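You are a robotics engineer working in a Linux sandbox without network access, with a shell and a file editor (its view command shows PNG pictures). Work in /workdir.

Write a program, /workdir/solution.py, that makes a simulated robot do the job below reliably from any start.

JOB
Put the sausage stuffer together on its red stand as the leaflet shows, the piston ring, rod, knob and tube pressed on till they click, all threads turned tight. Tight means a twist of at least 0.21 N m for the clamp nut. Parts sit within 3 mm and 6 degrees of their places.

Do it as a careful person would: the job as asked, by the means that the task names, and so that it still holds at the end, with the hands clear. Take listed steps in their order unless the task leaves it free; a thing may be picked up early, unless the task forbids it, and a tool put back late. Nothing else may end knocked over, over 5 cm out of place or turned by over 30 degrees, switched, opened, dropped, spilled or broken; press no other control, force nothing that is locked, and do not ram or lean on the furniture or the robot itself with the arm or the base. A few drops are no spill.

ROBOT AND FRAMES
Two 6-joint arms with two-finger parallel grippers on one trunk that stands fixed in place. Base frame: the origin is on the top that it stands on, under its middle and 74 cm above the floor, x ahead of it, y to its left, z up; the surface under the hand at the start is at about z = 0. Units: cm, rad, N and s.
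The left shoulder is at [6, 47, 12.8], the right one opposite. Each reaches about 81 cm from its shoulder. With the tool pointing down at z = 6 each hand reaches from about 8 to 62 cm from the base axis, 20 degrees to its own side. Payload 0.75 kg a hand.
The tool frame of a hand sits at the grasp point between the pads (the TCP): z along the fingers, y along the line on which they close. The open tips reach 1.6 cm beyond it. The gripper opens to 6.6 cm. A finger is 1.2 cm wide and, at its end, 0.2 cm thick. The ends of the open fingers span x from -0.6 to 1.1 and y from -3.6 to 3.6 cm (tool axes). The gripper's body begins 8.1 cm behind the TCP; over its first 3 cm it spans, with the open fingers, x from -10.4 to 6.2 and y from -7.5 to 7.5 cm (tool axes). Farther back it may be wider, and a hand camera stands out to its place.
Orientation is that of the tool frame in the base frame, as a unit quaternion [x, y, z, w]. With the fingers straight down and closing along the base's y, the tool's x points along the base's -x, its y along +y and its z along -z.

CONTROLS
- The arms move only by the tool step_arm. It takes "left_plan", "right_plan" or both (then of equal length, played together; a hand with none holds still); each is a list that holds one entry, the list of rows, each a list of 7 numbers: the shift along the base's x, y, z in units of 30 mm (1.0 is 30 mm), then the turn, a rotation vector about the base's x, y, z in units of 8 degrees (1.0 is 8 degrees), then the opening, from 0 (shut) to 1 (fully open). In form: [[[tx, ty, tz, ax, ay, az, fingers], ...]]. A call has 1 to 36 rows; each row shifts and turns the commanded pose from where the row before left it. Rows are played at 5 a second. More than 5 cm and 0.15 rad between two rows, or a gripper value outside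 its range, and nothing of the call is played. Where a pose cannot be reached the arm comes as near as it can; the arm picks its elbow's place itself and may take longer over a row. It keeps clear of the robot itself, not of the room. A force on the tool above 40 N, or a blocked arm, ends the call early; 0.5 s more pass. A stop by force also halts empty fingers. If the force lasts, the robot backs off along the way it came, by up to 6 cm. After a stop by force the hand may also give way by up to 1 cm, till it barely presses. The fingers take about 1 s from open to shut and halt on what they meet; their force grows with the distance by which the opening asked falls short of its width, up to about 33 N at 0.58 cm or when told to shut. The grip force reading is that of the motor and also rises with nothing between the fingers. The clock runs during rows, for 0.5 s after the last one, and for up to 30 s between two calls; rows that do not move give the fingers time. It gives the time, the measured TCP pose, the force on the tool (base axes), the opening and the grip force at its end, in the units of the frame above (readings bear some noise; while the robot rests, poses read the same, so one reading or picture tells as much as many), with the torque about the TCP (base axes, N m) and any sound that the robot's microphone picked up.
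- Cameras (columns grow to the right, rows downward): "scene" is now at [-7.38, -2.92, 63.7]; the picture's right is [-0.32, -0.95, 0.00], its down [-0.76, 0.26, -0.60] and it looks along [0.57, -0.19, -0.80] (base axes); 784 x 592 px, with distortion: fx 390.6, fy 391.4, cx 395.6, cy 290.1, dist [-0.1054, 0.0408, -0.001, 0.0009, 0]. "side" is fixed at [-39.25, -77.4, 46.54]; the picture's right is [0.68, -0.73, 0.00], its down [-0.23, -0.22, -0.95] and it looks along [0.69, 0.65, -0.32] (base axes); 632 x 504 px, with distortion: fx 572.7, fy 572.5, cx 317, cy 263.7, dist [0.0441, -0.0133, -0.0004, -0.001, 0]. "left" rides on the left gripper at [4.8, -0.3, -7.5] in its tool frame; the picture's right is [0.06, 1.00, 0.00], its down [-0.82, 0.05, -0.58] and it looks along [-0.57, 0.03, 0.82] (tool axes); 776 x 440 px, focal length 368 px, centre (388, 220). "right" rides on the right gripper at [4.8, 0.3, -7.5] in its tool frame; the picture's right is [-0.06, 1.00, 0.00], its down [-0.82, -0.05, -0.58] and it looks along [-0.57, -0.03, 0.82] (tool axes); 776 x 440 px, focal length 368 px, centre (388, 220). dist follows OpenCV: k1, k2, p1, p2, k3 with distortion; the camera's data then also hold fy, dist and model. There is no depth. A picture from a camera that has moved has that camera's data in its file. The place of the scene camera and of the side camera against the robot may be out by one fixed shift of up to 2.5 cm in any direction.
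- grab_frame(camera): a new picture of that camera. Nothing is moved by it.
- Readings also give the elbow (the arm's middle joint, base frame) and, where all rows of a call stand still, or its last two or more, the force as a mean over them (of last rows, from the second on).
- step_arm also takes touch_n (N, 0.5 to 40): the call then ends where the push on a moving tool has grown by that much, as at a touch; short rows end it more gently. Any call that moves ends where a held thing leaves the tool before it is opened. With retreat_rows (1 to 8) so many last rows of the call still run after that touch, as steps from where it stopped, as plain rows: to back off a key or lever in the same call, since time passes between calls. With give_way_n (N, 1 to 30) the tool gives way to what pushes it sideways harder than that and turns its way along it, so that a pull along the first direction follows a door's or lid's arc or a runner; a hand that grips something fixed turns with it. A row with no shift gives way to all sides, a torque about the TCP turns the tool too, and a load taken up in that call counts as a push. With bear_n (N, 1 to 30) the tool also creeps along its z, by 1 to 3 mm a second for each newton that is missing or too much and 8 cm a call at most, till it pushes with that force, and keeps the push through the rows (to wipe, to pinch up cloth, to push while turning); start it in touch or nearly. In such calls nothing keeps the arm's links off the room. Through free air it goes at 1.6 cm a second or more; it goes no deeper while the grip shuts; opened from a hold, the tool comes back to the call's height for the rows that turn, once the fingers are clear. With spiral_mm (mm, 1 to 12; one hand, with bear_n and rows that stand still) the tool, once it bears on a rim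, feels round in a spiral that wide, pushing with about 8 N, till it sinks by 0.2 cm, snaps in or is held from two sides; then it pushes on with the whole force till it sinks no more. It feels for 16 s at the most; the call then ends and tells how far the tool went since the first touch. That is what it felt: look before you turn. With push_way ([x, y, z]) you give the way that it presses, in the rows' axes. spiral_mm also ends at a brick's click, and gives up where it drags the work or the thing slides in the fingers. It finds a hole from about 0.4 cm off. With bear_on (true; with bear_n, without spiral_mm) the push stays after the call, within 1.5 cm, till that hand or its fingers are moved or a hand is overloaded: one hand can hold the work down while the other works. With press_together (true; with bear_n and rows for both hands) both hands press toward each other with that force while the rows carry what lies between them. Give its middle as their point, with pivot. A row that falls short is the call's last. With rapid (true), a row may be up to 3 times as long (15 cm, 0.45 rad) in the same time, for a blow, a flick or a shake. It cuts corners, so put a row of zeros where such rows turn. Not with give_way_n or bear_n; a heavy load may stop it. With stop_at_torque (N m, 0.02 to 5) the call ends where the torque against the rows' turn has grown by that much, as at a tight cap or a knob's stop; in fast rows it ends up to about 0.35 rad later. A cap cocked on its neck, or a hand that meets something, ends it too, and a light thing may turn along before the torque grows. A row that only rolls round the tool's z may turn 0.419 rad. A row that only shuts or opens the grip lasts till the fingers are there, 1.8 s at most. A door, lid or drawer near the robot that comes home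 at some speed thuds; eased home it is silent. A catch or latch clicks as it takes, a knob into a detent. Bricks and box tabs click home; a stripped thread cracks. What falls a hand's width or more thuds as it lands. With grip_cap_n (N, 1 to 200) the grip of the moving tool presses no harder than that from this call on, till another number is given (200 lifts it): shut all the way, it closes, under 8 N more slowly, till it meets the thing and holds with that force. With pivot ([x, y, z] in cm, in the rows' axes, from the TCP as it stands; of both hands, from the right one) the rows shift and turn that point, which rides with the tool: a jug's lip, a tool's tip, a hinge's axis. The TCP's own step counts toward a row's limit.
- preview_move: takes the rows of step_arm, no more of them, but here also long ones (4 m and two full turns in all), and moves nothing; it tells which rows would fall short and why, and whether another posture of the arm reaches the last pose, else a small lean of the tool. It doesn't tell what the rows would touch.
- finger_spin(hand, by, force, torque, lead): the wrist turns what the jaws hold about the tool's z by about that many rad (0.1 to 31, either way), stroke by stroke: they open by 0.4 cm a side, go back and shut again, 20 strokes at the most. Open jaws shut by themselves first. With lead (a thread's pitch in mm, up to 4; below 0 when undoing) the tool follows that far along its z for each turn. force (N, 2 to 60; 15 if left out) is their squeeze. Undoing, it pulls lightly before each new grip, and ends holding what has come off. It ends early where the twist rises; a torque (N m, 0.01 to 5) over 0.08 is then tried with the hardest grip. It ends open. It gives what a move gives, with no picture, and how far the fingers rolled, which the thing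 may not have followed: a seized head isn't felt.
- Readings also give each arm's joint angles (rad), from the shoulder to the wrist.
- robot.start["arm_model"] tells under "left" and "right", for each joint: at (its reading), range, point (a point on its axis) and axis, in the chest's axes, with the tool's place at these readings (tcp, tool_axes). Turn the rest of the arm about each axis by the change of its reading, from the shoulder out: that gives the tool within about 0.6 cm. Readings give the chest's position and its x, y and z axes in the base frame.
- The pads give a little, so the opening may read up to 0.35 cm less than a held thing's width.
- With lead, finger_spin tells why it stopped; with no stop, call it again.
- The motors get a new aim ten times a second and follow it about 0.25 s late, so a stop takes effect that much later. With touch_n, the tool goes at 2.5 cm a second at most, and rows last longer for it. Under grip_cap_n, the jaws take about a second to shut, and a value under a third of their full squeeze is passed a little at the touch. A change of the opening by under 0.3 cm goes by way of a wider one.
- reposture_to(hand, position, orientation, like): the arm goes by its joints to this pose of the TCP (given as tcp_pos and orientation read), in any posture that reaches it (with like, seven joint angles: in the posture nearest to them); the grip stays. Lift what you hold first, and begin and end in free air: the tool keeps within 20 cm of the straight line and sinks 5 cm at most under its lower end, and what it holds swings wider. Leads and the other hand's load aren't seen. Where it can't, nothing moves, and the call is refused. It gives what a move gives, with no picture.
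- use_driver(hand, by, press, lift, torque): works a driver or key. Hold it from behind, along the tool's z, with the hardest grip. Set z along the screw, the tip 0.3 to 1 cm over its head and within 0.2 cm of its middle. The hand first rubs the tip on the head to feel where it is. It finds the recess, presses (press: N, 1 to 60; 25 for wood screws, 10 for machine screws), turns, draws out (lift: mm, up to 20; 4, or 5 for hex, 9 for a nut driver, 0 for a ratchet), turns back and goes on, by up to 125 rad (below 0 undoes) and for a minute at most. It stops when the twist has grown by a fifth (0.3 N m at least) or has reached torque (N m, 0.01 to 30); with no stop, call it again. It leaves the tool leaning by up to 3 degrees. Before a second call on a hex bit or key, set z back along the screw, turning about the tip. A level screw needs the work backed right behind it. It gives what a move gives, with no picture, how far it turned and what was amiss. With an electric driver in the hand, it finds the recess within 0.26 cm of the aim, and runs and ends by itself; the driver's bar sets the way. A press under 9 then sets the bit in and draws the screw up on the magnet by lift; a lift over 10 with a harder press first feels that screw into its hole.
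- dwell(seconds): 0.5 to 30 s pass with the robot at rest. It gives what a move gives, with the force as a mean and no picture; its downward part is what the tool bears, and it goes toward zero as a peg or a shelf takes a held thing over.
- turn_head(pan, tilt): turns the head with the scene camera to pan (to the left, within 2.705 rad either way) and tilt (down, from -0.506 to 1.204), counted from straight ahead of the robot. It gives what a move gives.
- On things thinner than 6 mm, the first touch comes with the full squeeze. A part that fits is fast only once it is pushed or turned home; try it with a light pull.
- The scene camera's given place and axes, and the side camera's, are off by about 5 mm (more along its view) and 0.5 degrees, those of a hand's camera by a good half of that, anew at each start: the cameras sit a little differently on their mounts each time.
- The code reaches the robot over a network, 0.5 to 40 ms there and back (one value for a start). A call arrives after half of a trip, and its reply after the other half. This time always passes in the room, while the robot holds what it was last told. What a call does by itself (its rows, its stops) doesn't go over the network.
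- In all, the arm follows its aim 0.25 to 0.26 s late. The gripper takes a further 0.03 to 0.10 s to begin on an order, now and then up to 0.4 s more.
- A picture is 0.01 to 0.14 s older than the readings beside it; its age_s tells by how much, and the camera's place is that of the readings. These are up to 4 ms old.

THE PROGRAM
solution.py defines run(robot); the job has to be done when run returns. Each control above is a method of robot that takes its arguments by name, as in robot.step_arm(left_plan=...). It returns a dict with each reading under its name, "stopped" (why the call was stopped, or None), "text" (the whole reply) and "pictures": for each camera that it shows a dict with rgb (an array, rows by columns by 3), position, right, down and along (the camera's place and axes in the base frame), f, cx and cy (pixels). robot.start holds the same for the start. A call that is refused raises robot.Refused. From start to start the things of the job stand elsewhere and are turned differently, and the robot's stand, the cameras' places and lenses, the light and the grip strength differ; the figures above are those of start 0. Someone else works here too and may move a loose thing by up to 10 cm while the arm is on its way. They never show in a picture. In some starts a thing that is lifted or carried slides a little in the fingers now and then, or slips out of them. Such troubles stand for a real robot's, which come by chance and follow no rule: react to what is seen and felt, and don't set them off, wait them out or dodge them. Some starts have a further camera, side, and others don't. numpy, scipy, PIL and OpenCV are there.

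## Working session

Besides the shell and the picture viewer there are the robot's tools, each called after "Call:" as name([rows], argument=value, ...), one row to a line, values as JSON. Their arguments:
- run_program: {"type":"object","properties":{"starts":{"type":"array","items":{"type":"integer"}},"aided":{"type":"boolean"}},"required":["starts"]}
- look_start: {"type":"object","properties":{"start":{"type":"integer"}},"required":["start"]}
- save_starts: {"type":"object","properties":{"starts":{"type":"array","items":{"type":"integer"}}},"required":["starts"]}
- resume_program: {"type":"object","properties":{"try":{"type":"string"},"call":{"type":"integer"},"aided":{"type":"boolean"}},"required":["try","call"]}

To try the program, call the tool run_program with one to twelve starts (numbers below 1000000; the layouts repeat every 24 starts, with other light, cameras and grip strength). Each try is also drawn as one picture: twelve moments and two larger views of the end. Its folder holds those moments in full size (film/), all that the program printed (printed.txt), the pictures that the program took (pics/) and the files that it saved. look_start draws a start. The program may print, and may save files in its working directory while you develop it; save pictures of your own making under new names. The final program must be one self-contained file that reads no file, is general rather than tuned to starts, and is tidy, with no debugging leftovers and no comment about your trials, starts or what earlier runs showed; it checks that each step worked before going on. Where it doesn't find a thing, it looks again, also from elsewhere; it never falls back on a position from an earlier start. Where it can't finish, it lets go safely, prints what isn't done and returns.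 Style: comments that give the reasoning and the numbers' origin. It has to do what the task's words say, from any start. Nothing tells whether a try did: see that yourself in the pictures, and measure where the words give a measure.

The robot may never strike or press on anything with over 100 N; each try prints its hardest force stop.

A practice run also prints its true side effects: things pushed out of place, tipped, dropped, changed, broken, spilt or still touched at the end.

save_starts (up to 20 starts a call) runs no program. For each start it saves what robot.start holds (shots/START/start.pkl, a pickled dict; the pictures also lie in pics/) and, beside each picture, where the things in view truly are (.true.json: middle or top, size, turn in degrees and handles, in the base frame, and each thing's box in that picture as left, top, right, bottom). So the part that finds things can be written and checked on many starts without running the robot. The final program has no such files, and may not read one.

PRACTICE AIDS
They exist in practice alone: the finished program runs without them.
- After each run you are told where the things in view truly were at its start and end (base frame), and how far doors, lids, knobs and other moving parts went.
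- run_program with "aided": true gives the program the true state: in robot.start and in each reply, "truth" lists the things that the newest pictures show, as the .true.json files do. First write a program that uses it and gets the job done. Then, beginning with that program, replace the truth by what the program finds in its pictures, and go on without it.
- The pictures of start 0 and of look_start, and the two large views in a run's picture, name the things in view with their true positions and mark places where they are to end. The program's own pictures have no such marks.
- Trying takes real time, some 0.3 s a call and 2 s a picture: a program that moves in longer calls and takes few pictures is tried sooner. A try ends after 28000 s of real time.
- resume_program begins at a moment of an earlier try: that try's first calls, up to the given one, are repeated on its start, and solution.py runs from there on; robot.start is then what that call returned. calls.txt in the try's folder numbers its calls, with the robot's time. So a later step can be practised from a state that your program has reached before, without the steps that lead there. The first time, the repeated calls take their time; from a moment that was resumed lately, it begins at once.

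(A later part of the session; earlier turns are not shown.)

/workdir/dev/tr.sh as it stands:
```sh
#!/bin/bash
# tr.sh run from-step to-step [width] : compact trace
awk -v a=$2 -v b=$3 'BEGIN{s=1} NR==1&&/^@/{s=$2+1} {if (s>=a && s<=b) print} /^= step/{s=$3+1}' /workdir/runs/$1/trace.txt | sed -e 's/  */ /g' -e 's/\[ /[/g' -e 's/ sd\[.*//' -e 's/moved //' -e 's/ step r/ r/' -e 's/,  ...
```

Call:
run_program(starts=[102,103,107,110,112,113,114,115,116,117,118,119], aided=true)

```text
start 102: the program ran to its end; ended at 719 s after 488 calls; force stops 0; side effects: none; picture: runs/025_start102/film.png
truly, at the start (base frame, cm): base seal middle [19.2, -40.0, 2.0], turned 87.0 degrees; stuffer barrel middle [46.5, -17.0, 6.3], turned -166.0 degrees; piston middle [11.2, -14.8, 1.7], turned -149.0 degrees; yoke bar middle [26.3, -9.2, 0.6], turned -115.0 degrees; guide bush middle [46.5, 5.4, 1.0], turned 82.0 degrees; piston ring middle [28.5, -40.5, 2.1], turned 87.0 degrees; push rod middle [36.0, -41.0, 8.3], turned 87.0 degrees; clamp nut middle [30.6, -27.5, 0.8], turned -74.0 degrees; clamp nut middle [28.3, 1.8, 0.8], turned 52.0 degrees; palm knob middle [39.0, -3.0, 1.7], turned 8.0 degrees; stuffing tube middle [44.0, -25.9, 1.2], turned -74.0 degrees; walnut base middle [32.4, 46.7, 5.7], turned -90.0 degrees; parts rest middle [27.0, -40.4, 1.9], turned -3.0 degrees; candle cup middle [45.4, 39.2, 1.6], turned 90.0 degrees; candle middle [29.9, 72.0, 4.4], turned 90.0 degrees; candle middle [36.9, 72.0, 4.4], turned 90.0 degrees
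truly, at the end (base frame, cm): base seal middle [35.9, -15.7, 4.8], turned 113.0 degrees; stuffer barrel middle [35.9, -15.8, 11.3], turned -133.0 degrees; piston middle [35.9, -15.8, 6.8], turned -165.0 degrees; yoke bar middle [35.9, -15.7, 18.2], turned -90.0 degrees; guide bush middle [35.9, -15.8, 18.7], turned -131.0 degrees; piston ring middle [35.9, -15.8, 6.4], turned 114.0 degrees; push rod middle [35.9, -15.8, 14.4], turned 127.0 degrees; clamp nut middle [35.9, -10.4, 19.6], turned -13.0 degrees; clamp nut middle [35.9, -21.2, 19.6], turned 47.0 degrees; palm knob middle [35.9, -15.8, 22.4], turned -52.0 degrees; stuffing tube middle [25.6, -15.8, 3.0], turned -90.0 degrees; walnut base middle [32.4, 46.7, 5.7], turned -90.0 degrees; parts rest middle [26.9, -40.4, 1.9], turned -3.0 degrees; candle cup middle [45.4, 39.2, 1.6], turned 90.0 degrees; candle middle [29.9, 72.0, 4.4], turned 90.0 degrees; candle middle [36.9, 72.0, 4.4], turned 90.0 degrees
mount bush: the bush has been moved
mount bush: the bush has been moved
run_down nut 2: nut 2 hasn't gone down its thread
The stuffer is together.

start 103: the program ran to its end; ended at 667 s after 454 calls; force stops 0; side effects: none; picture: runs/025_start103/film.png
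truly, at the start (base frame, cm): base seal middle [23.6, -38.9, 2.0], turned 92.0 degrees; stuffer barrel middle [41.4, 6.4, 6.3], turned -36.0 degrees; piston middle [31.2, 4.5, 1.7], turned -89.0 degrees; yoke bar middle [9.7, -21.1, 0.6], turned -31.0 degrees; guide bush middle [39.5, -3.9, 1.0], turned -174.0 degrees; piston ring middle [32.8, -38.6, 2.1], turned 92.0 degrees; push rod middle [40.3, -38.4, 8.3], turned 92.0 degrees; clamp nut middle [26.8, -3.6, 0.8], turned 71.0 degrees; clamp nut middle [21.2, -23.9, 0.8], turned 142.0 degrees; palm knob middle [40.8, -18.5, 1.7], turned -135.0 degrees; stuffing tube middle [37.9, -27.9, 1.2], turned -63.0 degrees; walnut base middle [27.4, 46.7, 5.7], turned -90.0 degrees; parts rest middle [31.3, -38.6, 1.9], turned 2.0 degrees; candle cup middle [40.4, 39.2, 1.6], turned 90.0 degrees; leaflet middle [57.3, 46.7, 13.3], turned -90.0 degrees; candle middle [31.9, 72.0, 4.4], turned 90.0 degrees
truly, at the end (base frame, cm): base seal middle [30.9, -15.8, 4.8], turned 116.0 degrees; stuffer barrel middle [30.9, -15.8, 11.3], turned -30.0 degrees; piston middle [30.9, -15.7, 6.8], turned -30.0 degrees; yoke bar middle [30.9, -15.8, 18.2], turned -90.0 degrees; guide bush middle [30.9, -15.7, 18.7], turned -180.0 degrees; piston ring middle [30.9, -15.7, 6.4], turned 104.0 degrees; push rod middle [30.9, -15.7, 14.4], turned 134.0 degrees; clamp nut middle [30.9, -21.2, 19.6], turned 33.0 degrees; clamp nut middle [30.9, -10.4, 19.6], turned 144.0 degrees; palm knob middle [30.9, -15.7, 22.4], turned -111.0 degrees; stuffing tube middle [20.6, -15.8, 3.0], turned -90.0 degrees; walnut base middle [27.4, 46.7, 5.7], turned -90.0 degrees; parts rest middle [31.3, -38.7, 1.9], turned 2.0 degrees; candle cup middle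 [40.4, 39.2, 1.6], turned 90.0 degrees; leaflet middle [57.3, 46.7, 13.3], turned -90.0 degrees; candle middle [31.9, 72.0, 4.4], turned 90.0 degrees
The stuffer is together.

start 107: the program ran to its end; ended at 737 s after 494 calls; force stops 0; side effects: none; picture: runs/025_start107/film.png
truly, at the start (base frame, cm): base seal middle [26.1, -42.1, 2.0], turned 99.0 degrees; stuffer barrel middle [24.8, -0.8, 6.3], turned -167.0 degrees; piston middle [35.1, 0.8, 1.7], turned -25.0 degrees; yoke bar middle [18.2, -30.6, 0.6], turned -4.0 degrees; guide bush middle [47.3, -1.5, 1.0], turned 161.0 degrees; piston ring middle [35.3, -40.7, 2.1], turned 99.0 degrees; push rod middle [42.8, -39.6, 8.3], turned 99.0 degrees; clamp nut middle [15.6, 10.0, 0.8], turned 125.0 degrees; clamp nut middle [25.3, -17.5, 0.8], turned 38.0 degrees; palm knob middle [46.3, 8.7, 1.7], turned -58.0 degrees; stuffing tube middle [42.8, -27.4, 1.2], turned -36.0 degrees; walnut base middle [32.4, 46.7, 5.7], turned -90.0 degrees; parts rest middle [33.9, -40.9, 1.9], turned 9.0 degrees; candle cup middle [45.4, 39.2, 1.6], turned 90.0 degrees; candle middle [29.9, 72.0, 4.4], turned 90.0 degrees; candle middle [36.9, 72.0, 4.4], turned 90.0 degrees
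truly, at the end (base frame, cm): base seal middle [35.9, -15.7, 4.9], turned 137.0 degrees; stuffer barrel middle [35.9, -15.8, 11.3], turned -171.0 degrees; piston middle [35.9, -15.8, 6.8], turned -29.0 degrees; yoke bar middle [35.9, -15.7, 18.2], turned 90.0 degrees; guide bush middle [35.9, -15.8, 18.7], turned 107.0 degrees; piston ring middle [35.9, -15.8, 6.4], turned 106.0 degrees; push rod middle [35.9, -15.8, 14.4], turned 137.0 degrees; clamp nut middle [35.9, -10.4, 19.6], turned 12.0 degrees; clamp nut middle [35.9, -21.2, 19.6], turned -57.0 degrees; palm knob middle [35.9, -15.8, 22.4], turned -138.0 degrees; stuffing tube middle [25.6, -15.8, 3.0], turned -90.0 degrees; walnut base middle [32.4, 46.7, 5.7], turned -90.0 degrees; parts rest middle [33.8, -40.9, 1.9], turned 9.0 degrees; candle cup middle [45.4, 39.2, 1.6], turned 90.0 degrees; candle middle [29.9, 72.0, 4.4], turned 90.0 degrees; candle middle [36.9, 72.0, 4.4], turned 90.0 degrees
The stuffer is together.

start 110: the program ran to its end; ended at 652 s after 432 calls; force stops 0; side effects: none; picture: runs/025_start110/film.png
truly, at the start (base frame, cm): base seal middle [23.8, -47.8, 2.0], turned 95.0 degrees; stuffer barrel middle [40.1, 0.9, 6.3], turned 73.0 degrees; piston middle [24.6, 1.3, 1.7], turned 35.0 degrees; yoke bar middle [40.9, -12.6, 0.6], turned 64.0 degrees; guide bush middle [7.4, -11.6, 1.0], turned 111.0 degrees; piston ring middle [33.1, -47.0, 2.1], turned 95.0 degrees; push rod middle [40.5, -46.3, 8.3], turned 95.0 degrees; clamp nut middle [28.0, -7.2, 0.8], turned 89.0 degrees; clamp nut middle [22.1, -22.3, 0.8], turned 71.0 degrees; palm knob middle [10.4, -18.0, 1.7], turned -157.0 degrees; stuffing tube middle [39.0, -28.1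, 1.2], turned -51.0 degrees; leaflet middle [57.3, 41.7, 13.3], turned -90.0 degrees; walnut base middle [27.4, 41.7, 5.7], turned -90.0 degrees; parts rest middle [31.6, -47.1, 1.9], turned 5.0 degrees; candle cup middle [40.4, 34.2, 1.6], turned 90.0 degrees; candle middle [38.9, 67.0, 4.4], turned 90.0 degrees
truly, at the end (base frame, cm): base seal middle [30.9, -20.8, 4.9], turned 150.0 degrees; stuffer barrel middle [30.9, -20.8, 11.3], turned 76.0 degrees; piston middle [30.9, -20.7, 6.8], turned 16.0 degrees; yoke bar middle [30.8, -20.7, 18.2], turned 90.0 degrees; guide bush middle [30.9, -20.7, 18.7], turned 66.0 degrees; piston ring middle [30.9, -20.7, 6.4], turned -178.0 degrees; push rod middle [30.9, -20.7, 14.4], turned 153.0 degrees; clamp nut middle [30.9, -15.4, 19.6], turned -39.0 degrees; clamp nut middle [30.9, -26.2, 19.6], turned -73.0 degrees; palm knob middle [30.9, -20.7, 22.4], turned 174.0 degrees; stuffing tube middle [20.6, -20.8, 3.0], turned -90.0 degrees; leaflet middle [57.3, 41.7, 13.3], turned -90.0 degrees; walnut base middle [27.4, 41.7, 5.7], turned -90.0 degrees; parts rest middle [31.5, -47.2, 1.9], turned 5.0 degrees; candle cup middle [40.4, 34.2, 1.6], turned 90.0 degrees; candle middle [38.9, 67.0, 4.4], turned 90.0 degrees
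mount tube: the tube needs another grip
The stuffer is together.

start 112: the program ran to its end; ended at 859 s after 582 calls; force stops 0; side effects: none; picture: runs/025_start112/film.png
truly, at the start (base frame, cm): base seal middle [26.4, -43.7, 2.0], turned 84.0 degrees; stuffer barrel middle [46.6, -19.2, 6.3], turned -84.0 degrees; piston middle [16.9, -3.0, 1.7], turned -92.0 degrees; yoke bar middle [21.1, -28.9, 0.6], turned -102.0 degrees; guide bush middle [46.0, 4.7, 1.0], turned 133.0 degrees; piston ring middle [35.7, -44.6, 2.1], turned 84.0 degrees; push rod middle [43.2, -45.3, 8.3], turned 84.0 degrees; clamp nut middle [31.5, -33.4, 0.8], turned 84.0 degrees; clamp nut middle [23.7, -15.5, 0.8], turned -80.0 degrees; palm knob middle [41.4, -2.2, 1.7], turned -27.0 degrees; stuffing tube middle [44.6, -33.3, 1.2], turned -69.0 degrees; walnut base middle [32.4, 41.7, 5.7], turned -90.0 degrees; parts rest middle [34.2, -44.5, 1.9], turned -6.0 degrees; leaflet middle [62.3, 41.7, 13.3], turned -90.0 degrees; candle cup middle [45.4, 34.2, 1.6], turned 90.0 degrees; candle middle [36.9, 67.0, 4.4], turned 90.0 degrees
truly, at the end (base frame, cm): base seal middle [36.0, -20.7, 4.9], turned 125.0 degrees; stuffer barrel middle [35.8, -20.8, 11.3], turned -66.0 degrees; piston middle [35.8, -20.8, 6.8], turned -113.0 degrees; yoke bar middle [35.8, -20.8, 18.2], turned -90.0 degrees; guide bush middle [35.8, -20.8, 18.7], turned -17.0 degrees; piston ring middle [35.8, -20.8, 6.4], turned 174.0 degrees; push rod middle [35.8, -20.8, 14.4], turned 134.0 degrees; clamp nut middle [35.9, -26.2, 19.6], turned 125.0 degrees; clamp nut middle [35.9, -15.4, 19.6], turned -173.0 degrees; palm knob middle [35.8, -20.8, 22.4], turned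 -30.0 degrees; stuffing tube middle [25.6, -20.8, 3.0], turned -90.0 degrees; walnut base middle [32.4, 41.7, 5.7], turned -90.0 degrees; parts rest middle [34.4, -44.5, 1.9], turned -6.0 degrees; leaflet middle [62.3, 41.7, 13.3], turned -90.0 degrees; candle cup middle [45.4, 34.2, 1.6], turned 90.0 degrees; candle middle [36.9, 67.0, 4.4], turned 90.0 degrees
mount ring: the ring has shifted in the fingers
mount bush: the bush has been moved
mount tube: the tube has been moved
The stuffer is together.

start 113: the program ran to its end; ended at 745 s after 553 calls; force stops 0; side effects: none; picture: runs/025_start113/film.png
truly, at the start (base frame, cm): base seal middle [23.4, -40.6, 2.0], turned 73.0 degrees; stuffer barrel middle [20.6, 3.2, 6.3], turned 48.0 degrees; piston middle [9.4, -14.9, 1.7], turned 39.0 degrees; yoke bar middle [10.3, -25.6, 0.6], turned -155.0 degrees; guide bush middle [41.5, 0.5, 1.0], turned 75.0 degrees; piston ring middle [32.3, -43.2, 2.1], turned 73.0 degrees; push rod middle [39.5, -45.4, 8.3], turned 73.0 degrees; clamp nut middle [29.9, -4.5, 0.8], turned 65.0 degrees; clamp nut middle [43.7, -11.9, 0.8], turned 100.0 degrees; palm knob middle [19.9, -14.5, 1.7], turned 64.0 degrees; stuffing tube middle [40.3, -25.6, 1.2], turned -35.0 degrees; leaflet middle [57.3, 46.7, 13.3], turned -90.0 degrees; candle cup middle [40.4, 39.2, 1.6], turned 90.0 degrees; walnut base middle [27.4, 46.7, 5.7], turned -90.0 degrees; parts rest middle [30.9, -42.8, 1.9], turned -17.0 degrees; candle middle [38.9, 72.0, 4.4], turned 90.0 degrees
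truly, at the end (base frame, cm): base seal middle [30.9, -15.8, 4.9], turned 113.0 degrees; stuffer barrel middle [30.9, -15.8, 11.3], turned 36.0 degrees; piston middle [31.0, -15.8, 6.8], turned 20.0 degrees; yoke bar middle [30.9, -15.7, 18.2], turned -90.0 degrees; guide bush middle [30.9, -15.8, 18.7], turned 51.0 degrees; piston ring middle [31.0, -15.8, 6.4], turned 100.0 degrees; push rod middle [31.0, -15.8, 14.4], turned 132.0 degrees; clamp nut middle [30.9, -21.2, 19.6], turned 0.0 degrees; clamp nut middle [30.9, -10.4, 19.6], turned 33.0 degrees; palm knob middle [31.0, -15.8, 22.4], turned -20.0 degrees; stuffing tube middle [20.6, -15.8, 3.0], turned -90.0 degrees; leaflet middle [57.3, 46.7, 13.3], turned -90.0 degrees; candle cup middle [40.4, 39.2, 1.6], turned 90.0 degrees; walnut base middle [27.4, 46.7, 5.7], turned -90.0 degrees; parts rest middle [30.9, -42.8, 1.9], turned -17.0 degrees; candle middle [38.9, 72.0, 4.4], turned 90.0 degrees
mount nut 1: the nut 1 has shifted in the fingers
The stuffer is together.

start 114: the program ran to its end; ended at 641 s after 423 calls; force stops 0; side effects: none; picture: runs/025_start114/film.png
truly, at the start (base frame, cm): base seal middle [23.7, -45.2, 2.0], turned 103.0 degrees; stuffer barrel middle [40.0, -19.9, 6.3], turned -6.0 degrees; piston middle [17.8, 8.5, 1.7], turned 36.0 degrees; yoke bar middle [14.2, -29.2, 0.6], turned -137.0 degrees; guide bush middle [31.1, -2.6, 1.0], turned -169.0 degrees; piston ring middle [32.7, -43.0, 2.1], turned 103.0 degrees; push rod middle [40.0, -41.2, 8.3], turned 103.0 degrees; clamp nut middle [13.2, -13.4, 0.8], turned 11.0 degrees; clamp nut middle [20.9, 1.1, 0.8], turned -6.0 degrees; palm knob middle [33.6, 9.4, 1.7], turned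 -134.0 degrees; stuffing tube middle [34.1, -32.7, 1.2], turned -90.0 degrees; leaflet middle [57.3, 46.7, 13.3], turned -90.0 degrees; candle cup middle [40.4, 39.2, 1.6], turned 90.0 degrees; parts rest middle [31.3, -43.3, 1.9], turned 13.0 degrees; walnut base middle [27.4, 46.7, 5.7], turned -90.0 degrees; candle middle [38.9, 72.0, 4.4], turned 90.0 degrees
truly, at the end (base frame, cm): base seal middle [31.0, -15.7, 4.9], turned 156.0 degrees; stuffer barrel middle [30.8, -15.8, 11.3], turned -45.0 degrees; piston middle [30.8, -15.9, 6.8], turned 15.0 degrees; yoke bar middle [30.8, -15.8, 18.2], turned -90.0 degrees; guide bush middle [30.8, -15.8, 18.7], turned -167.0 degrees; piston ring middle [30.8, -15.9, 6.4], turned -171.0 degrees; push rod middle [30.8, -15.9, 14.4], turned 158.0 degrees; clamp nut middle [30.9, -21.2, 19.6], turned 1.0 degrees; clamp nut middle [30.9, -10.4, 19.6], turned -107.0 degrees; palm knob middle [30.8, -15.9, 22.4], turned -144.0 degrees; stuffing tube middle [20.6, -15.8, 3.0], turned -90.0 degrees; leaflet middle [57.3, 46.7, 13.3], turned -90.0 degrees; candle cup middle [40.4, 39.2, 1.6], turned 90.0 degrees; parts rest middle [31.3, -43.3, 1.9], turned 14.0 degrees; walnut base middle [27.4, 46.7, 5.7], turned -90.0 degrees; candle middle [38.9, 72.0, 4.4], turned 90.0 degrees
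The stuffer is together.

start 115: the program ran to its end; ended at 855 s after 399 calls; force stops 0; side effects: none; picture: runs/025_start115/film.png
truly, at the start (base frame, cm): base seal middle [24.6, -41.7, 2.0], turned 99.0 degrees; stuffer barrel middle [27.0, 1.0, 6.3], turned -2.0 degrees; piston middle [11.8, -2.1, 1.7], turned 72.0 degrees; yoke bar middle [9.6, -25.2, 0.6], turned -10.0 degrees; guide bush middle [17.5, -12.0, 1.0], turned -3.0 degrees; piston ring middle [33.8, -40.3, 2.1], turned 99.0 degrees; push rod middle [41.2, -39.1, 8.3], turned 99.0 degrees; clamp nut middle [26.6, -6.2, 0.8], turned 157.0 degrees; clamp nut middle [15.0, 8.6, 0.8], turned 73.0 degrees; palm knob middle [36.3, -4.7, 1.7], turned -112.0 degrees; stuffing tube middle [35.1, -29.0, 1.2], turned -95.0 degrees; walnut base middle [27.4, 46.7, 5.7], turned -90.0 degrees; candle cup middle [40.4, 39.2, 1.6], turned 90.0 degrees; parts rest middle [32.3, -40.5, 1.9], turned 9.0 degrees; leaflet middle [57.3, 46.7, 13.3], turned -90.0 degrees; candle middle [31.9, 72.0, 4.4], turned 90.0 degrees
truly, at the end (base frame, cm): base seal middle [30.9, -15.7, 4.8], turned 128.0 degrees; stuffer barrel middle [27.0, 1.0, 6.3], turned -2.0 degrees; piston middle [30.9, -15.9, 6.8], turned 36.0 degrees; yoke bar middle [9.6, -25.2, 0.6], turned -10.0 degrees; guide bush middle [17.5, -12.0, 1.0], turned -3.0 degrees; piston ring middle [31.4, -16.0, 6.9], turned 122.0 degrees; push rod middle [41.2, -39.1, 8.3], turned 99.0 degrees; clamp nut middle [26.6, -6.2, 0.8], turned 157.0 degrees; clamp nut middle [15.0, 8.6, 0.8], turned 73.0 degrees; palm knob middle [36.3, -4.7, 1.7], turned -112.0 degrees; stuffing tube middle [35.1, -29.0, 1.2], turned -95.0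 degrees; walnut base middle [27.4, 46.7, 5.7], turned -90.0 degrees; candle cup middle [40.4, 39.2, 1.6], turned 90.0 degrees; parts rest middle [32.3, -40.5, 1.9], turned 9.0 degrees; leaflet middle [57.3, 46.7, 13.3], turned -90.0 degrees; candle middle [31.9, 72.0, 4.4], turned 90.0 degrees
mount ring: the ring is nowhere to be seen
mount ring: the ring is nowhere to be seen
mount ring: the ring is nowhere to be seen
mount ring: the ring is nowhere to be seen
mount ring: the ring is nowhere to be seen
mount ring: the ring is nowhere to be seen
mount ring: the ring is nowhere to be seen
Not done: mount ring, mount rod, mount barrel, mount yoke, mount bush, mount nut 1, run_down nut 1, mount nut 2, run_down nut 2, tighten nut 2, tighten nut 1, tighten nut 2, mount knob, mount tube

start 116: the program ran to its end; ended at 677 s after 467 calls; force stops 0; side effects: none; picture: runs/025_start116/film.png
truly, at the start (base frame, cm): base seal middle [24.9, -39.1, 2.0], turned 81.0 degrees; stuffer barrel middle [39.9, 6.5, 6.3], turned 97.0 degrees; piston middle [11.6, 8.0, 1.7], turned 76.0 degrees; yoke bar middle [14.9, -10.7, 0.6], turned 93.0 degrees; guide bush middle [27.2, 3.2, 1.0], turned 2.0 degrees; piston ring middle [34.1, -40.5, 2.1], turned 81.0 degrees; push rod middle [41.5, -41.7, 8.3], turned 81.0 degrees; clamp nut middle [34.8, -3.4, 0.8], turned 155.0 degrees; clamp nut middle [37.3, -31.8, 0.8], turned -92.0 degrees; palm knob middle [42.5, -8.5, 1.7], turned -113.0 degrees; stuffing tube middle [27.6, -26.3, 1.2], turned -100.0 degrees; leaflet middle [57.3, 46.7, 13.3], turned -90.0 degrees; candle cup middle [40.4, 39.2, 1.6], turned 90.0 degrees; walnut base middle [27.4, 46.7, 5.7], turned -90.0 degrees; parts rest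 middle [32.6, -40.3, 1.9], turned -9.0 degrees; candle middle [38.9, 72.0, 4.4], turned 90.0 degrees
truly, at the end (base frame, cm): base seal middle [30.9, -15.7, 4.9], turned 108.0 degrees; stuffer barrel middle [30.9, -15.8, 11.3], turned 97.0 degrees; piston middle [30.9, -15.7, 6.8], turned 40.0 degrees; yoke bar middle [30.9, -15.8, 18.2], turned 89.0 degrees; guide bush middle [30.9, -15.7, 18.7], turned 53.0 degrees; piston ring middle [30.9, -15.7, 6.4], turned 107.0 degrees; push rod middle [30.9, -15.7, 14.4], turned 118.0 degrees; clamp nut middle [30.9, -10.4, 19.6], turned -160.0 degrees; clamp nut middle [30.9, -21.2, 19.6], turned -26.0 degrees; palm knob middle [30.9, -15.7, 22.4], turned -108.0 degrees; stuffing tube middle [20.6, -15.8, 3.0], turned -90.0 degrees; leaflet middle [57.3, 46.7, 13.3], turned -90.0 degrees; candle cup middle [40.4, 39.2, 1.6], turned 90.0 degrees; parts rest middle [32.5, -40.3, 1.9], turned -9.0 degrees; walnut base middle [27.4, 46.7, 5.7], turned -90.0 degrees; candle middle [38.9, 72.0, 4.4], turned 90.0 degrees
mount bush: the bush doesn't go home
The stuffer is together.

start 117: the program ran to its end; ended at 656 s after 428 calls; force stops 0; side effects: none; picture: runs/025_start117/film.png
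truly, at the start (base frame, cm): base seal middle [21.5, -38.9, 2.0], turned 89.0 degrees; stuffer barrel middle [14.5, 3.9, 6.3], turned -65.0 degrees; piston middle [30.2, 6.1, 1.7], turned 18.0 degrees; yoke bar middle [14.0, -9.1, 0.6], turned 155.0 degrees; guide bush middle [41.5, -17.5, 1.0], turned 105.0 degrees; piston ring middle [30.8, -39.0, 2.1], turned 89.0 degrees; push rod middle [38.3, -39.1, 8.3], turned 89.0 degrees; clamp nut middle [31.6, -3.4, 0.8], turned 147.0 degrees; clamp nut middle [10.4, -18.4, 0.8], turned -173.0 degrees; palm knob middle [22.0, -21.8, 1.7], turned 48.0 degrees; stuffing tube middle [38.0, -25.8, 1.2], turned -53.0 degrees; walnut base middle [27.4, 46.7, 5.7], turned -90.0 degrees; parts rest middle [29.3, -39.0, 1.9], turned -1.0 degrees; candle cup middle [40.4, 39.2, 1.6], turned 90.0 degrees; leaflet middle [57.3, 46.7, 13.3], turned -90.0 degrees; candle middle [31.9, 72.0, 4.4], turned 90.0 degrees
truly, at the end (base frame, cm): base seal middle [30.9, -15.7, 4.9], turned 111.0 degrees; stuffer barrel middle [30.9, -15.8, 11.3], turned -78.0 degrees; piston middle [30.8, -15.8, 6.8], turned 17.0 degrees; yoke bar middle [30.8, -15.8, 18.2], turned 90.0 degrees; guide bush middle [30.8, -15.8, 18.7], turned -161.0 degrees; piston ring middle [30.8, -15.9, 6.4], turned -171.0 degrees; push rod middle [30.8, -15.8, 14.4], turned 147.0 degrees; clamp nut middle [30.9, -10.4, 19.6], turned 80.0 degrees; clamp nut middle [30.9, -21.2, 19.6], turned 160.0 degrees; palm knob middle [30.8, -15.8, 22.4], turned -124.0 degrees; stuffing tube middle [20.6, -15.8, 3.0], turned -90.0 degrees; walnut base middle [27.4, 46.7, 5.7], turned -90.0 degrees; parts rest middle [29.2, -39.0, 1.9], turned -1.0 degrees; candle cup middle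 [40.4, 39.2, 1.6], turned 90.0 degrees; leaflet middle [57.3, 46.7, 13.3], turned -90.0 degrees; candle middle [31.9, 72.0, 4.4], turned 90.0 degrees
mount tube: the tube needs another grip
The stuffer is together.

start 118: the program ran to its end; ended at 714 s after 461 calls; force stops 0; side effects: none; picture: runs/025_start118/film.png
truly, at the start (base frame, cm): base seal middle [23.5, -40.6, 2.0], turned 93.0 degrees; stuffer barrel middle [21.1, -8.2, 6.3], turned -101.0 degrees; piston middle [20.3, -18.8, 1.7], turned -36.0 degrees; yoke bar middle [19.4, -29.5, 0.6], turned 5.0 degrees; guide bush middle [36.6, -3.2, 1.0], turned -156.0 degrees; piston ring middle [32.8, -40.1, 2.1], turned 93.0 degrees; push rod middle [40.2, -39.6, 8.3], turned 93.0 degrees; clamp nut middle [32.9, 10.4, 0.8], turned 32.0 degrees; clamp nut middle [43.5, -4.0, 0.8], turned 125.0 degrees; palm knob middle [22.9, 2.7, 1.7], turned 50.0 degrees; stuffing tube middle [34.5, -26.0, 1.2], turned -70.0 degrees; leaflet middle [57.3, 46.7, 13.3], turned -90.0 degrees; candle cup middle [40.4, 39.2, 1.6], turned 90.0 degrees; parts rest middle [31.3, -40.1, 1.9], turned 3.0 degrees; walnut base middle [27.4, 46.7, 5.7], turned -90.0 degrees; candle middle [38.9, 72.0, 4.4], turned 90.0 degrees
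truly, at the end (base frame, cm): base seal middle [30.9, -15.8, 4.9], turned 134.0 degrees; stuffer barrel middle [30.9, -15.8, 11.3], turned -97.0 degrees; piston middle [30.9, -15.8, 6.8], turned -24.0 degrees; yoke bar middle [30.8, -15.7, 18.2], turned 90.0 degrees; guide bush middle [30.8, -15.8, 18.7], turned 161.0 degrees; piston ring middle [30.9, -15.8, 6.4], turned 107.0 degrees; push rod middle [30.9, -15.8, 14.4], turned 133.0 degrees; clamp nut middle [30.9, -10.4, 19.6], turned 101.0 degrees; clamp nut middle [30.9, -21.2, 19.6], turned 150.0 degrees; palm knob middle [30.9, -15.8, 22.4], turned 26.0 degrees; stuffing tube middle [20.6, -15.8, 3.0], turned -90.0 degrees; leaflet middle [57.3, 46.7, 13.3], turned -90.0 degrees; candle cup middle [40.4, 39.2, 1.6], turned 90.0 degrees; parts rest middle [31.3, -40.1, 1.9], turned 3.0 degrees; walnut base middle [27.4, 46.7, 5.7], turned -90.0 degrees; candle middle [38.9, 72.0, 4.4], turned 90.0 degrees
mount nut 2: the nut 2 has been moved
mount nut 2: the nut 2 has been moved
The stuffer is together.

start 119: the program ran to its end; ended at 760 s after 521 calls; force stops 0; side effects: none; picture: runs/025_start119/film.png
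truly, at the start (base frame, cm): base seal middle [25.7, -39.9, 2.0], turned 85.0 degrees; stuffer barrel middle [17.0, -1.5, 6.3], turned 149.0 degrees; piston middle [27.5, -5.1, 1.7], turned -69.0 degrees; yoke bar middle [19.6, -19.5, 0.6], turned -8.0 degrees; guide bush middle [43.7, -18.5, 1.0], turned -109.0 degrees; piston ring middle [34.9, -40.7, 2.1], turned 85.0 degrees; push rod middle [42.4, -41.4, 8.3], turned 85.0 degrees; clamp nut middle [23.5, -29.1, 0.8], turned 94.0 degrees; clamp nut middle [34.8, 6.2, 0.8], turned 156.0 degrees; palm knob middle [42.1, 1.7, 1.7], turned -170.0 degrees; stuffing tube middle [43.0, -28.1, 1.2], turned -31.0 degrees; walnut base middle [32.4, 46.7, 5.7], turned -90.0 degrees; candle cup middle [45.4, 39.2, 1.6], turned 90.0 degrees; parts rest middle [33.4, -40.6, 1.9], turned -5.0 degrees; leaflet middle [62.3, 46.7, 13.3], turned -90.0 degrees; candle middle [36.9, 72.0, 4.4], turned 90.0 degrees
truly, at the end (base frame, cm): base seal middle [36.0, -15.8, 4.9], turned 129.0 degrees; stuffer barrel middle [35.8, -15.8, 11.3], turned 140.0 degrees; piston middle [35.8, -15.7, 6.8], turned 158.0 degrees; yoke bar middle [35.9, -15.8, 18.2], turned 90.0 degrees; guide bush middle [35.8, -15.7, 18.7], turned -82.0 degrees; piston ring middle [35.8, -15.7, 6.4], turned 111.0 degrees; push rod middle [35.8, -15.7, 14.4], turned 160.0 degrees; clamp nut middle [35.9, -10.4, 19.6], turned 4.0 degrees; clamp nut middle [35.9, -21.2, 19.6], turned 163.0 degrees; palm knob middle [35.8, -15.7, 22.4], turned -140.0 degrees; stuffing tube middle [25.6, -15.8, 3.0], turned -90.0 degrees; walnut base middle [32.4, 46.7, 5.7], turned -90.0 degrees; candle cup middle [45.4, 39.2, 1.6], turned 90.0 degrees; parts rest middle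 [33.4, -40.6, 1.9], turned -5.0 degrees; leaflet middle [62.3, 46.7, 13.3], turned -90.0 degrees; candle middle [36.9, 72.0, 4.4], turned 90.0 degrees
mount piston: the piston has been moved
mount barrel: the barrel has been moved
The stuffer is together.
```

```bash
cd /workdir; dev/tr.sh 025_start115 5 5 230 | grep -v -e sight_stand -e " r4 " | head -110
```

```text
> pick [ring 2.5]
 #67 t111.9 r19 p[33.97 -40.13 6.67] F[2.6 0.2 5.7] Mz-0.05 q6 -0.531 w6.59 g0.0 
 #68 pic truth [(ring [2.9 -24.52 2.1] 0 99.0)]
 fit confirm ring share 0.79 mm[0.07 0.4 0.11] deg[0.06 -0.51 -0.01] at[2.91 -24.52 1.73] axis[-0.49 -0.04]
 #69 t113.1 r2 p[33.98 -40.05 4.52] F[2.2 0.2 6.1] Mz-0.03 q6 -0.524 w6.59 g0.0 
 settled [0. 0.13 -0.16]
 #70 t114.0 r2 p[34.03 -40.04 3.58] F[2.4 0.0 5.7] Mz-0.01 q6 -0.522 w6.59 g0.1 
 #71 t115.5 r2 p[34.02 -40.02 3.57] F[2.2 0.5 -0.3] Mz0.02 q6 -0.517 w5.0 g33.4 
 #72 t116.6 r3 p[34.01 -40.02 6.12] F[-1.3 -1.0 -9.1] Mz-0.03 q6 -0.524 w4.97 g32.4 
> bring [4 5.6]
 #73 pic truth [(ring [2.9 -24.42 4.5] 1 97.0) (believed [2.88 -24.5 4.65])]
 fit firm ring share 0.81 mm[-0.14 0.13 -0.77] deg[-0.03 0.01 -0.05] at[2.87 -24.49 4.22] axis[-0.55 -0.23]
 fit loose ring share 0.81 mm[-0.14 0.13 -0.78] deg[-0.03 0. -0.07] at[2.87 -24.49 4.22] axis[-0.55 -0.23]
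 fit loose ring share 0.81 mm[-0.16 0.12 -0.74] deg[-0.11 0.08 -0.08] at[2.87 -24.49 4.22] axis[-0.47 -0.15]
 #74 t124.8 r27 p[31.36 -15.77 22.13] F[-5.0 -7.6 -6.3] Mz0.01 q6 -0.026 w0.35 g0.1 heard: thud | stopped in row 26 : the held thing left the tool
mount ring: there is nothing between the fingers
> pick [ring 2.5]
> hunt [ring]
 #75 t129.3 r10 p[24.27 -23.3 26.15] F[7.3 8.5 6.9] Mz0.05 q6 0.045 w6.59 g0.1 
 #76 pic truth [(ring [0.5 -0.22 6.9] 14 122.0)]
 #77 t132.9 r13 p[35.91 -24.95 25.87] F[-5.7 -4.1 -3.0] Mz-0.03 q6 -1.456 w6.59 g0.0 
 #78 pic truth [(ring [0.5 -0.22 6.9] 14 122.0)]
 search ring in 2: 0.13[28.1 -6. -0. ]z1.0 0.09[15.4 6.4 1.8]z1.0 0.08[18.1 7.7 1.8]z1.0
 #79 t138.7 r23 p[24.46 -13.31 20.0] F[1.1 1.6 6.1] Mz0.01 q6 1.422 w6.59 g0.1 
 #80 pic truth [(ring [0.5 -0.22 6.9] 14 122.0)]
 search ring in 3: 0.12[28.1 -6. -0. ]z1.0 0.09[15.4 6.4 1.8]z1.0 0.08[18.1 7.7 1.8]z1.0
 #81 t142.7 r13 p[15.04 -42.92 19.81] F[7.2 1.6 5.5] Mz0.01 q6 0.061 w6.59 g0.1 
 #82 pic truth [(ring [0.5 -0.22 6.9] 14 122.0)]
 search ring in 4: 0.12[28.1 -6. -0. ]z1.0 0.09[15.4 6.4 1.8]z1.0 0.08[18.1 7.7 1.8]z1.0
 #83 t145.8 r9 p[34.48 -42.48 19.8] F[-8.4 -1.5 -4.3] Mz-0.01 q6 0.035 w6.59 g0.1 
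 #84 pic truth [(ring [0.5 -0.22 6.9] 14 122.0)]
 search ring in 5: 0.12[28.1 -6. -0. ]z1.0 0.09[15.4 6.4 1.8]z1.0 0.08[18.1 7.7 1.8]z1.0
 #85 t149.9 r14 p[38.51 -9.09 20.05] F[-14.0 -17.0 -9.8] Mz0.06 q6 0.031 w6.59 g0.2 
 #86 pic truth [(ring [0.5 -0.22 6.9] 14 122.0)]
 search ring in 6: 0.19[41.8 14.8 1.7]z1.0 0.12[28.1 -6. -0. ]z1.0 0.08[18.1 7.7 1.8]z1.0
 #87 t153.8 r13 p[17.11 -10.93 20.08] F[-0.1 2.6 5.9] Mz0.02 q6 0.03 w6.59 g0.1 
 #88 pic truth [(ring [0.5 -0.22 6.9] 14 122.0)]
 search ring in 7: 0.06[17.2 8.1 1.7]z1.0 0.06[17.6 9.7 -0. ]z1.0 0.06[14.1 7.3 1.7]z1.0
 #89 t157.3 r10 p[7.04 -31.53 19.84] F[0.7 8.8 3.9] Mz0.03 q6 0.059 w6.59 g0.1 
 #90 pic truth [(ring [0.5 -0.22 6.9] 14 122.0)]
 search ring in 8: 0.08[0.5 9.1 0. ]z1.0 0.06[14. 7.2 1.7]z1.0 0.06[17.6 9.7 -0. ]z1.0
 #91 t162.6 r18 p[45.13 -26.64 20.03] F[-13.8 -6.6 -5.8] Mz-0.05 q6 0.035 w6.59 g0.0 
 #92 pic truth [(ring [0.5 -0.22 6.9] 14 122.0)]
 search ring in 9: 0.08[0.5 9.1 0. ]z1.0 0.06[14. 7.2 1.7]z1.0 0.06[17.6 9.7 -0. ]z1.0
 #93 t166.9 r13 p[27.01 -53.33 19.95] F[9.1 -1.9 5.4] Mz-0.03 q6 0.045 w6.59 g0.0 
 #94 pic truth [(ring [0.5 -0.22 6.9] 14 122.0)]
 search ring in 10: 0.08[0.5 9.1 0. ]z1.0 0.06[14. 7.2 1.7]z1.0 0.06[17.6 9.7 -0. ]z1.0
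 #95 t173.5 r24 p[22.6 2.55 20.17] F[6.4 19.9 5.4] Mz-0.02 q6 0.028 w6.59 g0.1 
 #96 pic truth [(ring [0.5 -0.22 6.9] 14 122.0)]
 search ring in 11: 0.08[0.5 9.1 0. ]z1.0 0.06[14. 7.8 1.7]z1.0 0.05[17.2 8. 1.7]z1.0
 #97 t179.5 r21 p[21.85 -47.6 19.91] F[8.3 1.4 6.7] Mz-0.03 q6 -1.648 w6.59 g0.0 
 #98 pic truth [(ring [0.5 -0.22 6.9] 14 122.0)]
 search ring in 12: 0.08[28.7 -6.3 -0. ]z1.0 0.07[0.5 9.1 0. ]z1.0 0.06[14. 7.8 1.7]z1.0
 #99 t183.2 r9 p[39.93 -49.1 19.94] F[-10.8 1.3 -4.5] Mz0.01 q6 -1.401 w6.59 g0.0 
 #100 pic truth [(ring [0.5 -0.22 6.9] 14 122.0)]
 search ring in 13: 0.08[28.7 -6.3 -0. ]z1.0 0.07[0.5 9.1 0. ]z1.0 0.06[14. 7.8 1.7]z1.0
 #101 t188.0 r14 p[49.95 -16.7 19.97] F[-22.4 -13.5 -10.1] Mz-0.1 q6 -1.478 w6.59 g0.1 
 #102 pic truth [(ring [0.5 -0.22 6.9] 14 122.0)]
 search ring in 14: 0.08[28.7 -6.3 -0. ]z1.0 0.07[0.5 9.1 0. ]z1.0 0.06[14. 7.8 1.7]z1.0
 #103 t192.7 r13 p[25.32 -8.82 20.08] F[7.6 15.4 4.6] Mz-0.05 q6 -1.356 w6.59 g0.1 
 #104 pic truth [(ring [0.5 -0.22 6.9] 14 122.0)]
 search ring in 15: 0.05[14.1 7.8 1.7]z1.0 0.05[28.4 -5.9 -0. ]z1.0 0.05[25.9 -5.5 0. ]z1.0
 #105 t196.5 r10 p[14.64 -27.77 19.78] F[4.4 8.3 5.1] Mz-0.03 q6 -1.534 w6.59 g0.1 
 #106 pic truth [(ring [0.5 -0.22 6.9] 14 122.0)]
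 search ring in 16: 0.05[14.1 7.8 1.7]z1.0 0.05[28.4 -5.9 -0. ]z1.0 0.05[25.9 -5.5 0. ]z1.0
 #107 t201.6 r16 p[52.3 -33.87 25.82] F[-22.7 -6.5 -12.3] Mz0.0 q6 -1.391 w6.59 g0.0 
 #108 pic truth [(ring [0.5 -0.22 6.9] 14 122.0)]
 search ring in 17: 0.05[14.1 7.8 1.7]z1.0 0.05[28.4 -5.9 -0. ]z1.0 0.05[25.9 -5.5 0. ]z1.0
 #109 t206.5 r15 p[28.99 -61.51 20.0] F[10.0 -5.2 5.5] Mz-0.03 q6 -1.456 w6.59 g0.1 
 #110 pic truth [(ring [0.5 -0.22 6.9] 14 122.0)]
 search ring in 18: 0.06[13.8 8.7 0. ]z1.0 0.05[14.1 7.8 1.7]z1.0 0.05[28.4 -5.9 -0. ]z1.0
mount ring: the ring is nowhere to be seen
> pick [ring 2.5]
> hunt [ring]
 #111 t211.8 r16 p[24.31 -23.35 25.82] F[-5.4 -7.5 -7.5] Mz0.03 q6 0.049 w6.59 g0.1 
 #112 pic truth [(ring [0.5 -0.22 6.9] 14 122.0)]
 #113 t215.3 r13 p[35.86 -24.97 25.92] F[-11.4 -7.3 -8.6] Mz-0.01 q6 -1.45 w6.59 g0.0 
 #114 pic truth [(ring [0.5 -0.22 6.9] 14 122.0)]
 search ring in 2: 0.13[28.1 -5.9 -0. ]z1.0 0.09[28.6 -7. 1.7]z1.0 0.08[25.7 -7.5 1.8]z1.0
 #115 t221.2 r23 p[24.35 -13.24 20.02] F[1.6 2.2 6.2] Mz0.0 q6 1.429 w6.59 g0.0 
 #116 pic truth [(ring [0.5 -0.22 6.9] 14 122.0)]
 search ring in 3: 0.07[18.1 8. 1.8]z1.0 0.07[14.7 6.6 1.7]z1.0 0.06[11.4 -38.2 1.8]z1.0
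 #117 t225.0 r13 p[14.99 -42.84 19.75] F[5.3 5.0 4.7] Mz-0.05 q6 0.061 w6.59 g0.0 
 #118 pic truth [(ring [0.5 -0.22 6.9] 14 122.0)]
 search ring in 4: 0.07[18.1 8. 1.8]z1.0 0.07[14.7 6.6 1.7]z1.0 0.03[13.1 8. -0. ]z1.0
 #119 t228.0 r9 p[34.53 -42.68 19.93] F[-10.4 -1.3 -4.1] Mz-0.02 q6 0.031 w6.59 g0.0 
 #120 pic truth [(ring [0.5 -0.22 6.9] 14 122.0)]
 search ring in 5: 0.07[18.1 8. 1.8]z1.0 0.07[14.7 6.6 1.7]z1.0 0.03[13.1 8. -0. ]z1.0
 #121 t232.0 r14 p[38.6 -9.15 20.18] F[-13.0 -17.2 -9.0] Mz0.04 q6 0.021 w6.59 g0.0 
 #122 pic truth [(ring [0.5 -0.22 6.9] 14 122.0)]
 search ring in 6: 0.17[41.8 14.6 1.7]z1.0 0.07[18.1 8. 1.8]z1.0 0.03[13.1 8. -0. ]z1.0
 #123 t235.8 r13 p[17.12 -10.89 20.05] F[0.0 2.8 5.5] Mz0.0 q6 0.033 w6.59 g0.0 
 #124 pic truth [(ring [0.5 -0.22 6.9] 14 122.0)]
 search ring in 7: 0.07[17.8 9.8 -0. ]z1.0 0.06[17.2 8.2 1.7]z1.0 0.06[14. 7.3 1.8]z1.0
 #125 t239.2 r10 p[7.23 -31.57 19.81] F[1.5 7.9 3.9] Mz0.01 q6 0.04 w6.59 g0.1 
 #126 pic truth [(ring [0.5 -0.22 6.9] 14 122.0)]
 search ring in 8: 0.10[1.6 6. 1.8]z1.0 0.08[0.5 9.2 -0. ]z1.0 0.08[17.8 9.8 -0. ]z1.0
 #127 t244.3 r18 p[45.04 -26.74 20.01] F[-13.1 -6.8 -6.2] Mz0.0 q6 0.024 w6.59 g0.0 
 #128 pic truth [(ring [0.5 -0.22 6.9] 14 122.0)]
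 search ring in 9: 0.10[1.6 6. 1.8]z1.0 0.08[0.5 9.2 -0. ]z1.0 0.08[17.8 9.8 -0. ]z1.0
 #129 t248.4 r13 p[26.91 -53.35 19.87] F[9.9 -1.1 6.3] Mz-0.05 q6 0.04 w6.59 g0.0 
 #130 pic truth [(ring [0.5 -0.22 6.9] 14 122.0)]
 search ring in 10: 0.10[1.6 6. 1.8]z1.0 0.08[0.5 9.2 -0. ]z1.0 0.08[17.8 9.8 -0. ]z1.0
 #131 t255.0 r24 p[22.39 2.68 20.31] F[7.0 19.4 5.3] Mz-0.05 q6 0.026 w6.59 g0.0 
 #132 pic truth [(ring [0.5 -0.22 6.9] 14 122.0)]
 search ring in 11: 0.08[0.5 9.2 -0. ]z1.0 0.07[14.1 7.8 1.7]z1.0 0.05[17.2 8.3 1.8]z1.0
 #133 t261.0 r21 p[21.99 -47.67 20.12] F[7.5 0.1 6.0] Mz-0.02 q6 -1.66 w6.59 g0.2 
 #134 pic truth [(ring [0.5 -0.22 6.9] 14 122.0)]
 search ring in 12: 0.10[1.6 6. 1.8]z1.0 0.08[0.5 9.2 -0. ]z1.0 0.07[14.1 7.8 1.7]z1.0
 #135 t264.6 r9 p[39.83 -49.21 19.77] F[-10.9 1.4 -4.8] Mz0.01 q6 -1.408 w6.59 g0.0 
```

```bash
cd /workdir && dev/tr.sh 025_start112 5 5 230 | grep -v -e sight_stand -e " r4 " | head -70
```

```text
> pick [ring 2.5]
 #91 t148.5 r19 p[35.67 -44.18 6.59] F[0.7 0.1 4.5] Mz0.0 q6 -0.431 w6.57 g0.0 
 #92 pic truth [(ring [-0.2 -23.82 2.1] 0 84.0)]
 fit confirm ring share 0.82 mm[-0.03 -0.27 -0.27] deg[-0.49 0.43 -0.13] at[-0.24 -23.9 1.69] axis[0.37 0.54]
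 #93 t149.8 r2 p[35.92 -44.47 4.53] F[1.0 -0.4 4.4] Mz0.05 q6 -0.419 w6.57 g0.1 
 settled [0.22 -0.91 0.45]
 #94 t150.8 r2 p[35.86 -44.31 3.54] F[2.6 -1.4 5.1] Mz-0.02 q6 -0.412 w6.57 g0.1 
 #95 t152.3 r2 p[35.87 -44.29 3.53] F[-1.8 0.4 0.7] Mz0.01 q6 -0.412 w5.01 g28.8 
 #96 t153.4 r3 p[36.13 -44.28 6.11] F[0.2 1.9 -7.3] Mz0.01 q6 -0.41 w5.01 g28.8 
> bring [4 5.6]
 #97 pic truth [(ring [0.0 -23.72 4.7] 1 84.0) (believed [-0.01 -23.82 4.65])]
 fit firm ring share 0.69 mm[0.58 0.58 0.93] deg[0.18 -0.07 -0.04] at[0.05 -23.77 4.39] axis[-0.13 0.49]
 fit loose ring share 0.71 mm[0.57 0.58 0.95] deg[0.18 -0.08 -0.05] at[0.05 -23.77 4.39] axis[-0.14 0.49]
 fit loose ring share 0.75 mm[0.68 0.65 0.67] deg[0.59 -0.82 0.12] at[0.06 -23.76 4.37] axis[-0.89 0.08]
 #98 t162.4 r28 p[35.76 -20.59 17.39] F[1.4 1.4 4.7] Mz0.06 q6 -0.213 w5.01 g29.3 
 #99 t163.1 r1 p[35.89 -20.81 17.75] F[2.7 2.4 -4.5] Mz-0.03 q6 -0.225 w5.01 g28.5 
 settled [0.22 -0.46 0.02]
 #100 t164.9 r6 p[35.99 -20.96 11.75] F[0.6 1.7 4.8] Mz0.05 q6 -0.218 w5.01 g28.7 
> enter [0.76 piston]
 #101 pic truth [(ring [0.0 -0.22 10.3] 1 108.0) (believed [-0.0 -0.28 10.33])]
 fit firm ring share 0.70 mm[0.3 0.78 0.85] deg[0.34 0.01 -0.02] at[-0. -0.28 9.97] axis[0.09 0.08]
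 fit loose ring share 0.64 mm[0.01 0.02 -0.18] deg[0.17 0.02 0.02] at[-0. -0.28 9.96] axis[0.1 0.05]
 fit loose ring share 0.69 mm[0.08 0.12 -0.41] deg[0.8 -0.47 0.2 ] at[0. -0.27 9.94] axis[-0.39 -0.58]
 #102 t166.4 r2 p[35.94 -20.89 8.76] F[1.8 -1.0 4.3] Mz0.06 q6 -0.215 w5.01 g28.7 
 settled [-0.21 3.44 -0.78]
 lower to -0.09: 0.45 aside(base) [1.31 1.56 -0.01]
 lower to 1.76: 1.98 aside(base) [-0.7 0.83 0. ]
 #115 pic truth [(ring [-0.2 -0.02 8.3] 10 107.0) (believed [-0.17 -0.03 8.28])]
 fit firm ring share 0.68 mm[0.29 0.78 0.84] deg[0.34 0.01 -0.02] at[-0.17 -0.03 7.93] axis[-0.46 -0.4 ]
 fit loose ring share 0.43 mm[0.16 -0.28 -4.18] deg[-0.08 0.09 0.11] at[-0.15 -0.06 7.51] axis[-0.36 -0.31]
 fit loose ring share 0.73 mm[-0.49 -0.65 0.07] deg[-8.31 6.41 -5.64] at[-0.22 -0.09 7.93] axis[6.33 7.56]
 SLID ring mm[0.01 0.23 -0.93] deg[-0.45 10.24 5.65]
 #116 t184.2 r2 p[35.8 -20.91 9.0] F[3.0 1.8 9.6] Mz-0.07 q6 -0.305 w5.01 g28.3 
 settled [-1.1 1.18 -0.67]
 #127 t198.8 r3 p[36.02 -20.63 8.23] F[2.6 1.5 13.5] Mz0.05 q6 -0.304 w5.01 g28.5 
 lower to -0.09: 0.44 aside(base) [1.54 1.55 -0. ]
 lower to 1.76: 2.00 aside(base) [0.57 1.03 -0. ]
 #129 pic truth [(ring [0.0 -0.02 8.4] 11 112.0) (believed [-0.04 0.02 8.36])]
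 fit firm ring share 0.76 mm[0. 0.06 -0.07] deg[0.09 0.29 -2.08] at[-0.07 -0.03 8. ] axis[5.42 8.04]
 fit loose ring share 0.77 mm[0.05 0.13 -0.21] deg[0.01 0.2 -2.44] at[-0.07 -0.02 7.99] axis[5.39 8.09]
 fit loose ring share 0.74 mm[-0.05 -0.01 0.04] deg[-0.48 0.48 -2.8 ] at[-0.08 -0.04 8.02] axis[5.73 8.53]
 fit check piston share 0.90 mm[-0.13 -0.17 0.24] deg[-0.03 -0.02 -0. ] at[-0.13 -0.12 5.16] axis[-0.38 -0.58]
mount ring: the ring has shifted in the fingers
> bring [4 5.6]
 #130 pic truth [(ring [0.0 -0.02 8.4] 11 112.0) (believed [-0.04 0.02 8.35])]
 fit firm ring share 0.79 mm[-0. 0.06 -0.05] deg[0.03 0.39 -2.4 ] at[-0.07 -0.03 8.01] axis[5.57 8.07]
 fit loose ring share 0.75 mm[0.02 0.04 -0.07] deg[-0.07 0.13 -0.83] at[-0.07 -0.02 8. ] axis[5.67 8.03]
 fit loose ring share 0.74 mm[-0.08 -0.09 0.16] deg[-0.53 0.4 -1.16] at[-0.08 -0.04 8.02] axis[5.98 8.45]
 #131 t206.2 r17 p[35.5 -20.9 17.9] F[9.8 8.5 2.9] Mz-0.04 q6 -1.395 w5.01 g28.5 
 #132 t207.0 r1 p[35.6 -20.86 17.73] F[1.1 0.3 5.4] Mz-0.01 q6 -1.398 w5.01 g28.9 
 settled [0.84 -0.72 -0.34]
 #133 t208.8 r6 p[35.56 -20.83 11.66] F[0.8 1.2 5.5] Mz0.04 q6 -1.393 w5.01 g27.5 
> enter [0.76 piston]
 #134 pic truth [(ring [-0.1 -0.12 10.2] 11 174.0) (believed [-0.1 -0.16 10.24])]
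 fit firm ring share 0.79 mm[-0.04 0. 0. ] deg[-0.38 0.19 -2.54] at[-0.07 -0.21 9.9 ] axis[-5.16 8.92]
 fit loose ring share 0.78 mm[0.03 -0.03 0.2 ] deg[-0.07 0. -0.43] at[-0.07 -0.22 9.92] axis[-5.1 8.93]
 fit loose ring share 0.79 mm[0.08 -0.13 0.33] deg[-0.4 -0.22 -0.39] at[-0.06 -0.22 9.93] axis[-5.32 9.26]
 #135 t210.3 r2 p[35.46 -20.79 8.89] F[1.6 0.1 4.8] Mz-0.05 q6 -1.395 w5.01 g28.3 
 settled [0.27 -0.26 1.04]
 lower to -0.09: 0.35 aside(base) [1.05 -0.07 -0. ]
> press []
 #145 t223.4 r2 p[35.64 -20.87 8.11] F[3.5 1.2 14.6] Mz0.09 q6 -1.391 w5.01 g28.4 
 lower to -0.20: 0.33 aside(base) [1.15 -0.07 -0. ]
 #146 t224.6 r3 p[35.68 -20.9 7.81] F[1.1 -1.7 12.6] Mz0.07 q6 -1.4 w5.01 g28.5 
 lower to -0.50: 0.03 aside(base) [1.62 -0.32 -0. ]
 #147 t225.8 r3 p[35.67 -20.93 7.73] F[3.9 -0.9 21.9] Mz0.15 q6 -1.395 w4.98 g28.7 heard: snap
 lower to -0.80: -0.04 aside(base) [1.49 -0.59 -0. ]
> let_go []
 #148 t226.7 r2 p[35.71 -20.86 7.64] F[0.1 1.1 -3.3] Mz0.0 q6 -1.391 w5.58 g0.1 
 #149 t228.3 r5 p[35.67 -20.84 11.76] F[0.3 0.5 -7.3] Mz-0.04 q6 -1.393 w5.58 g0.0 
```

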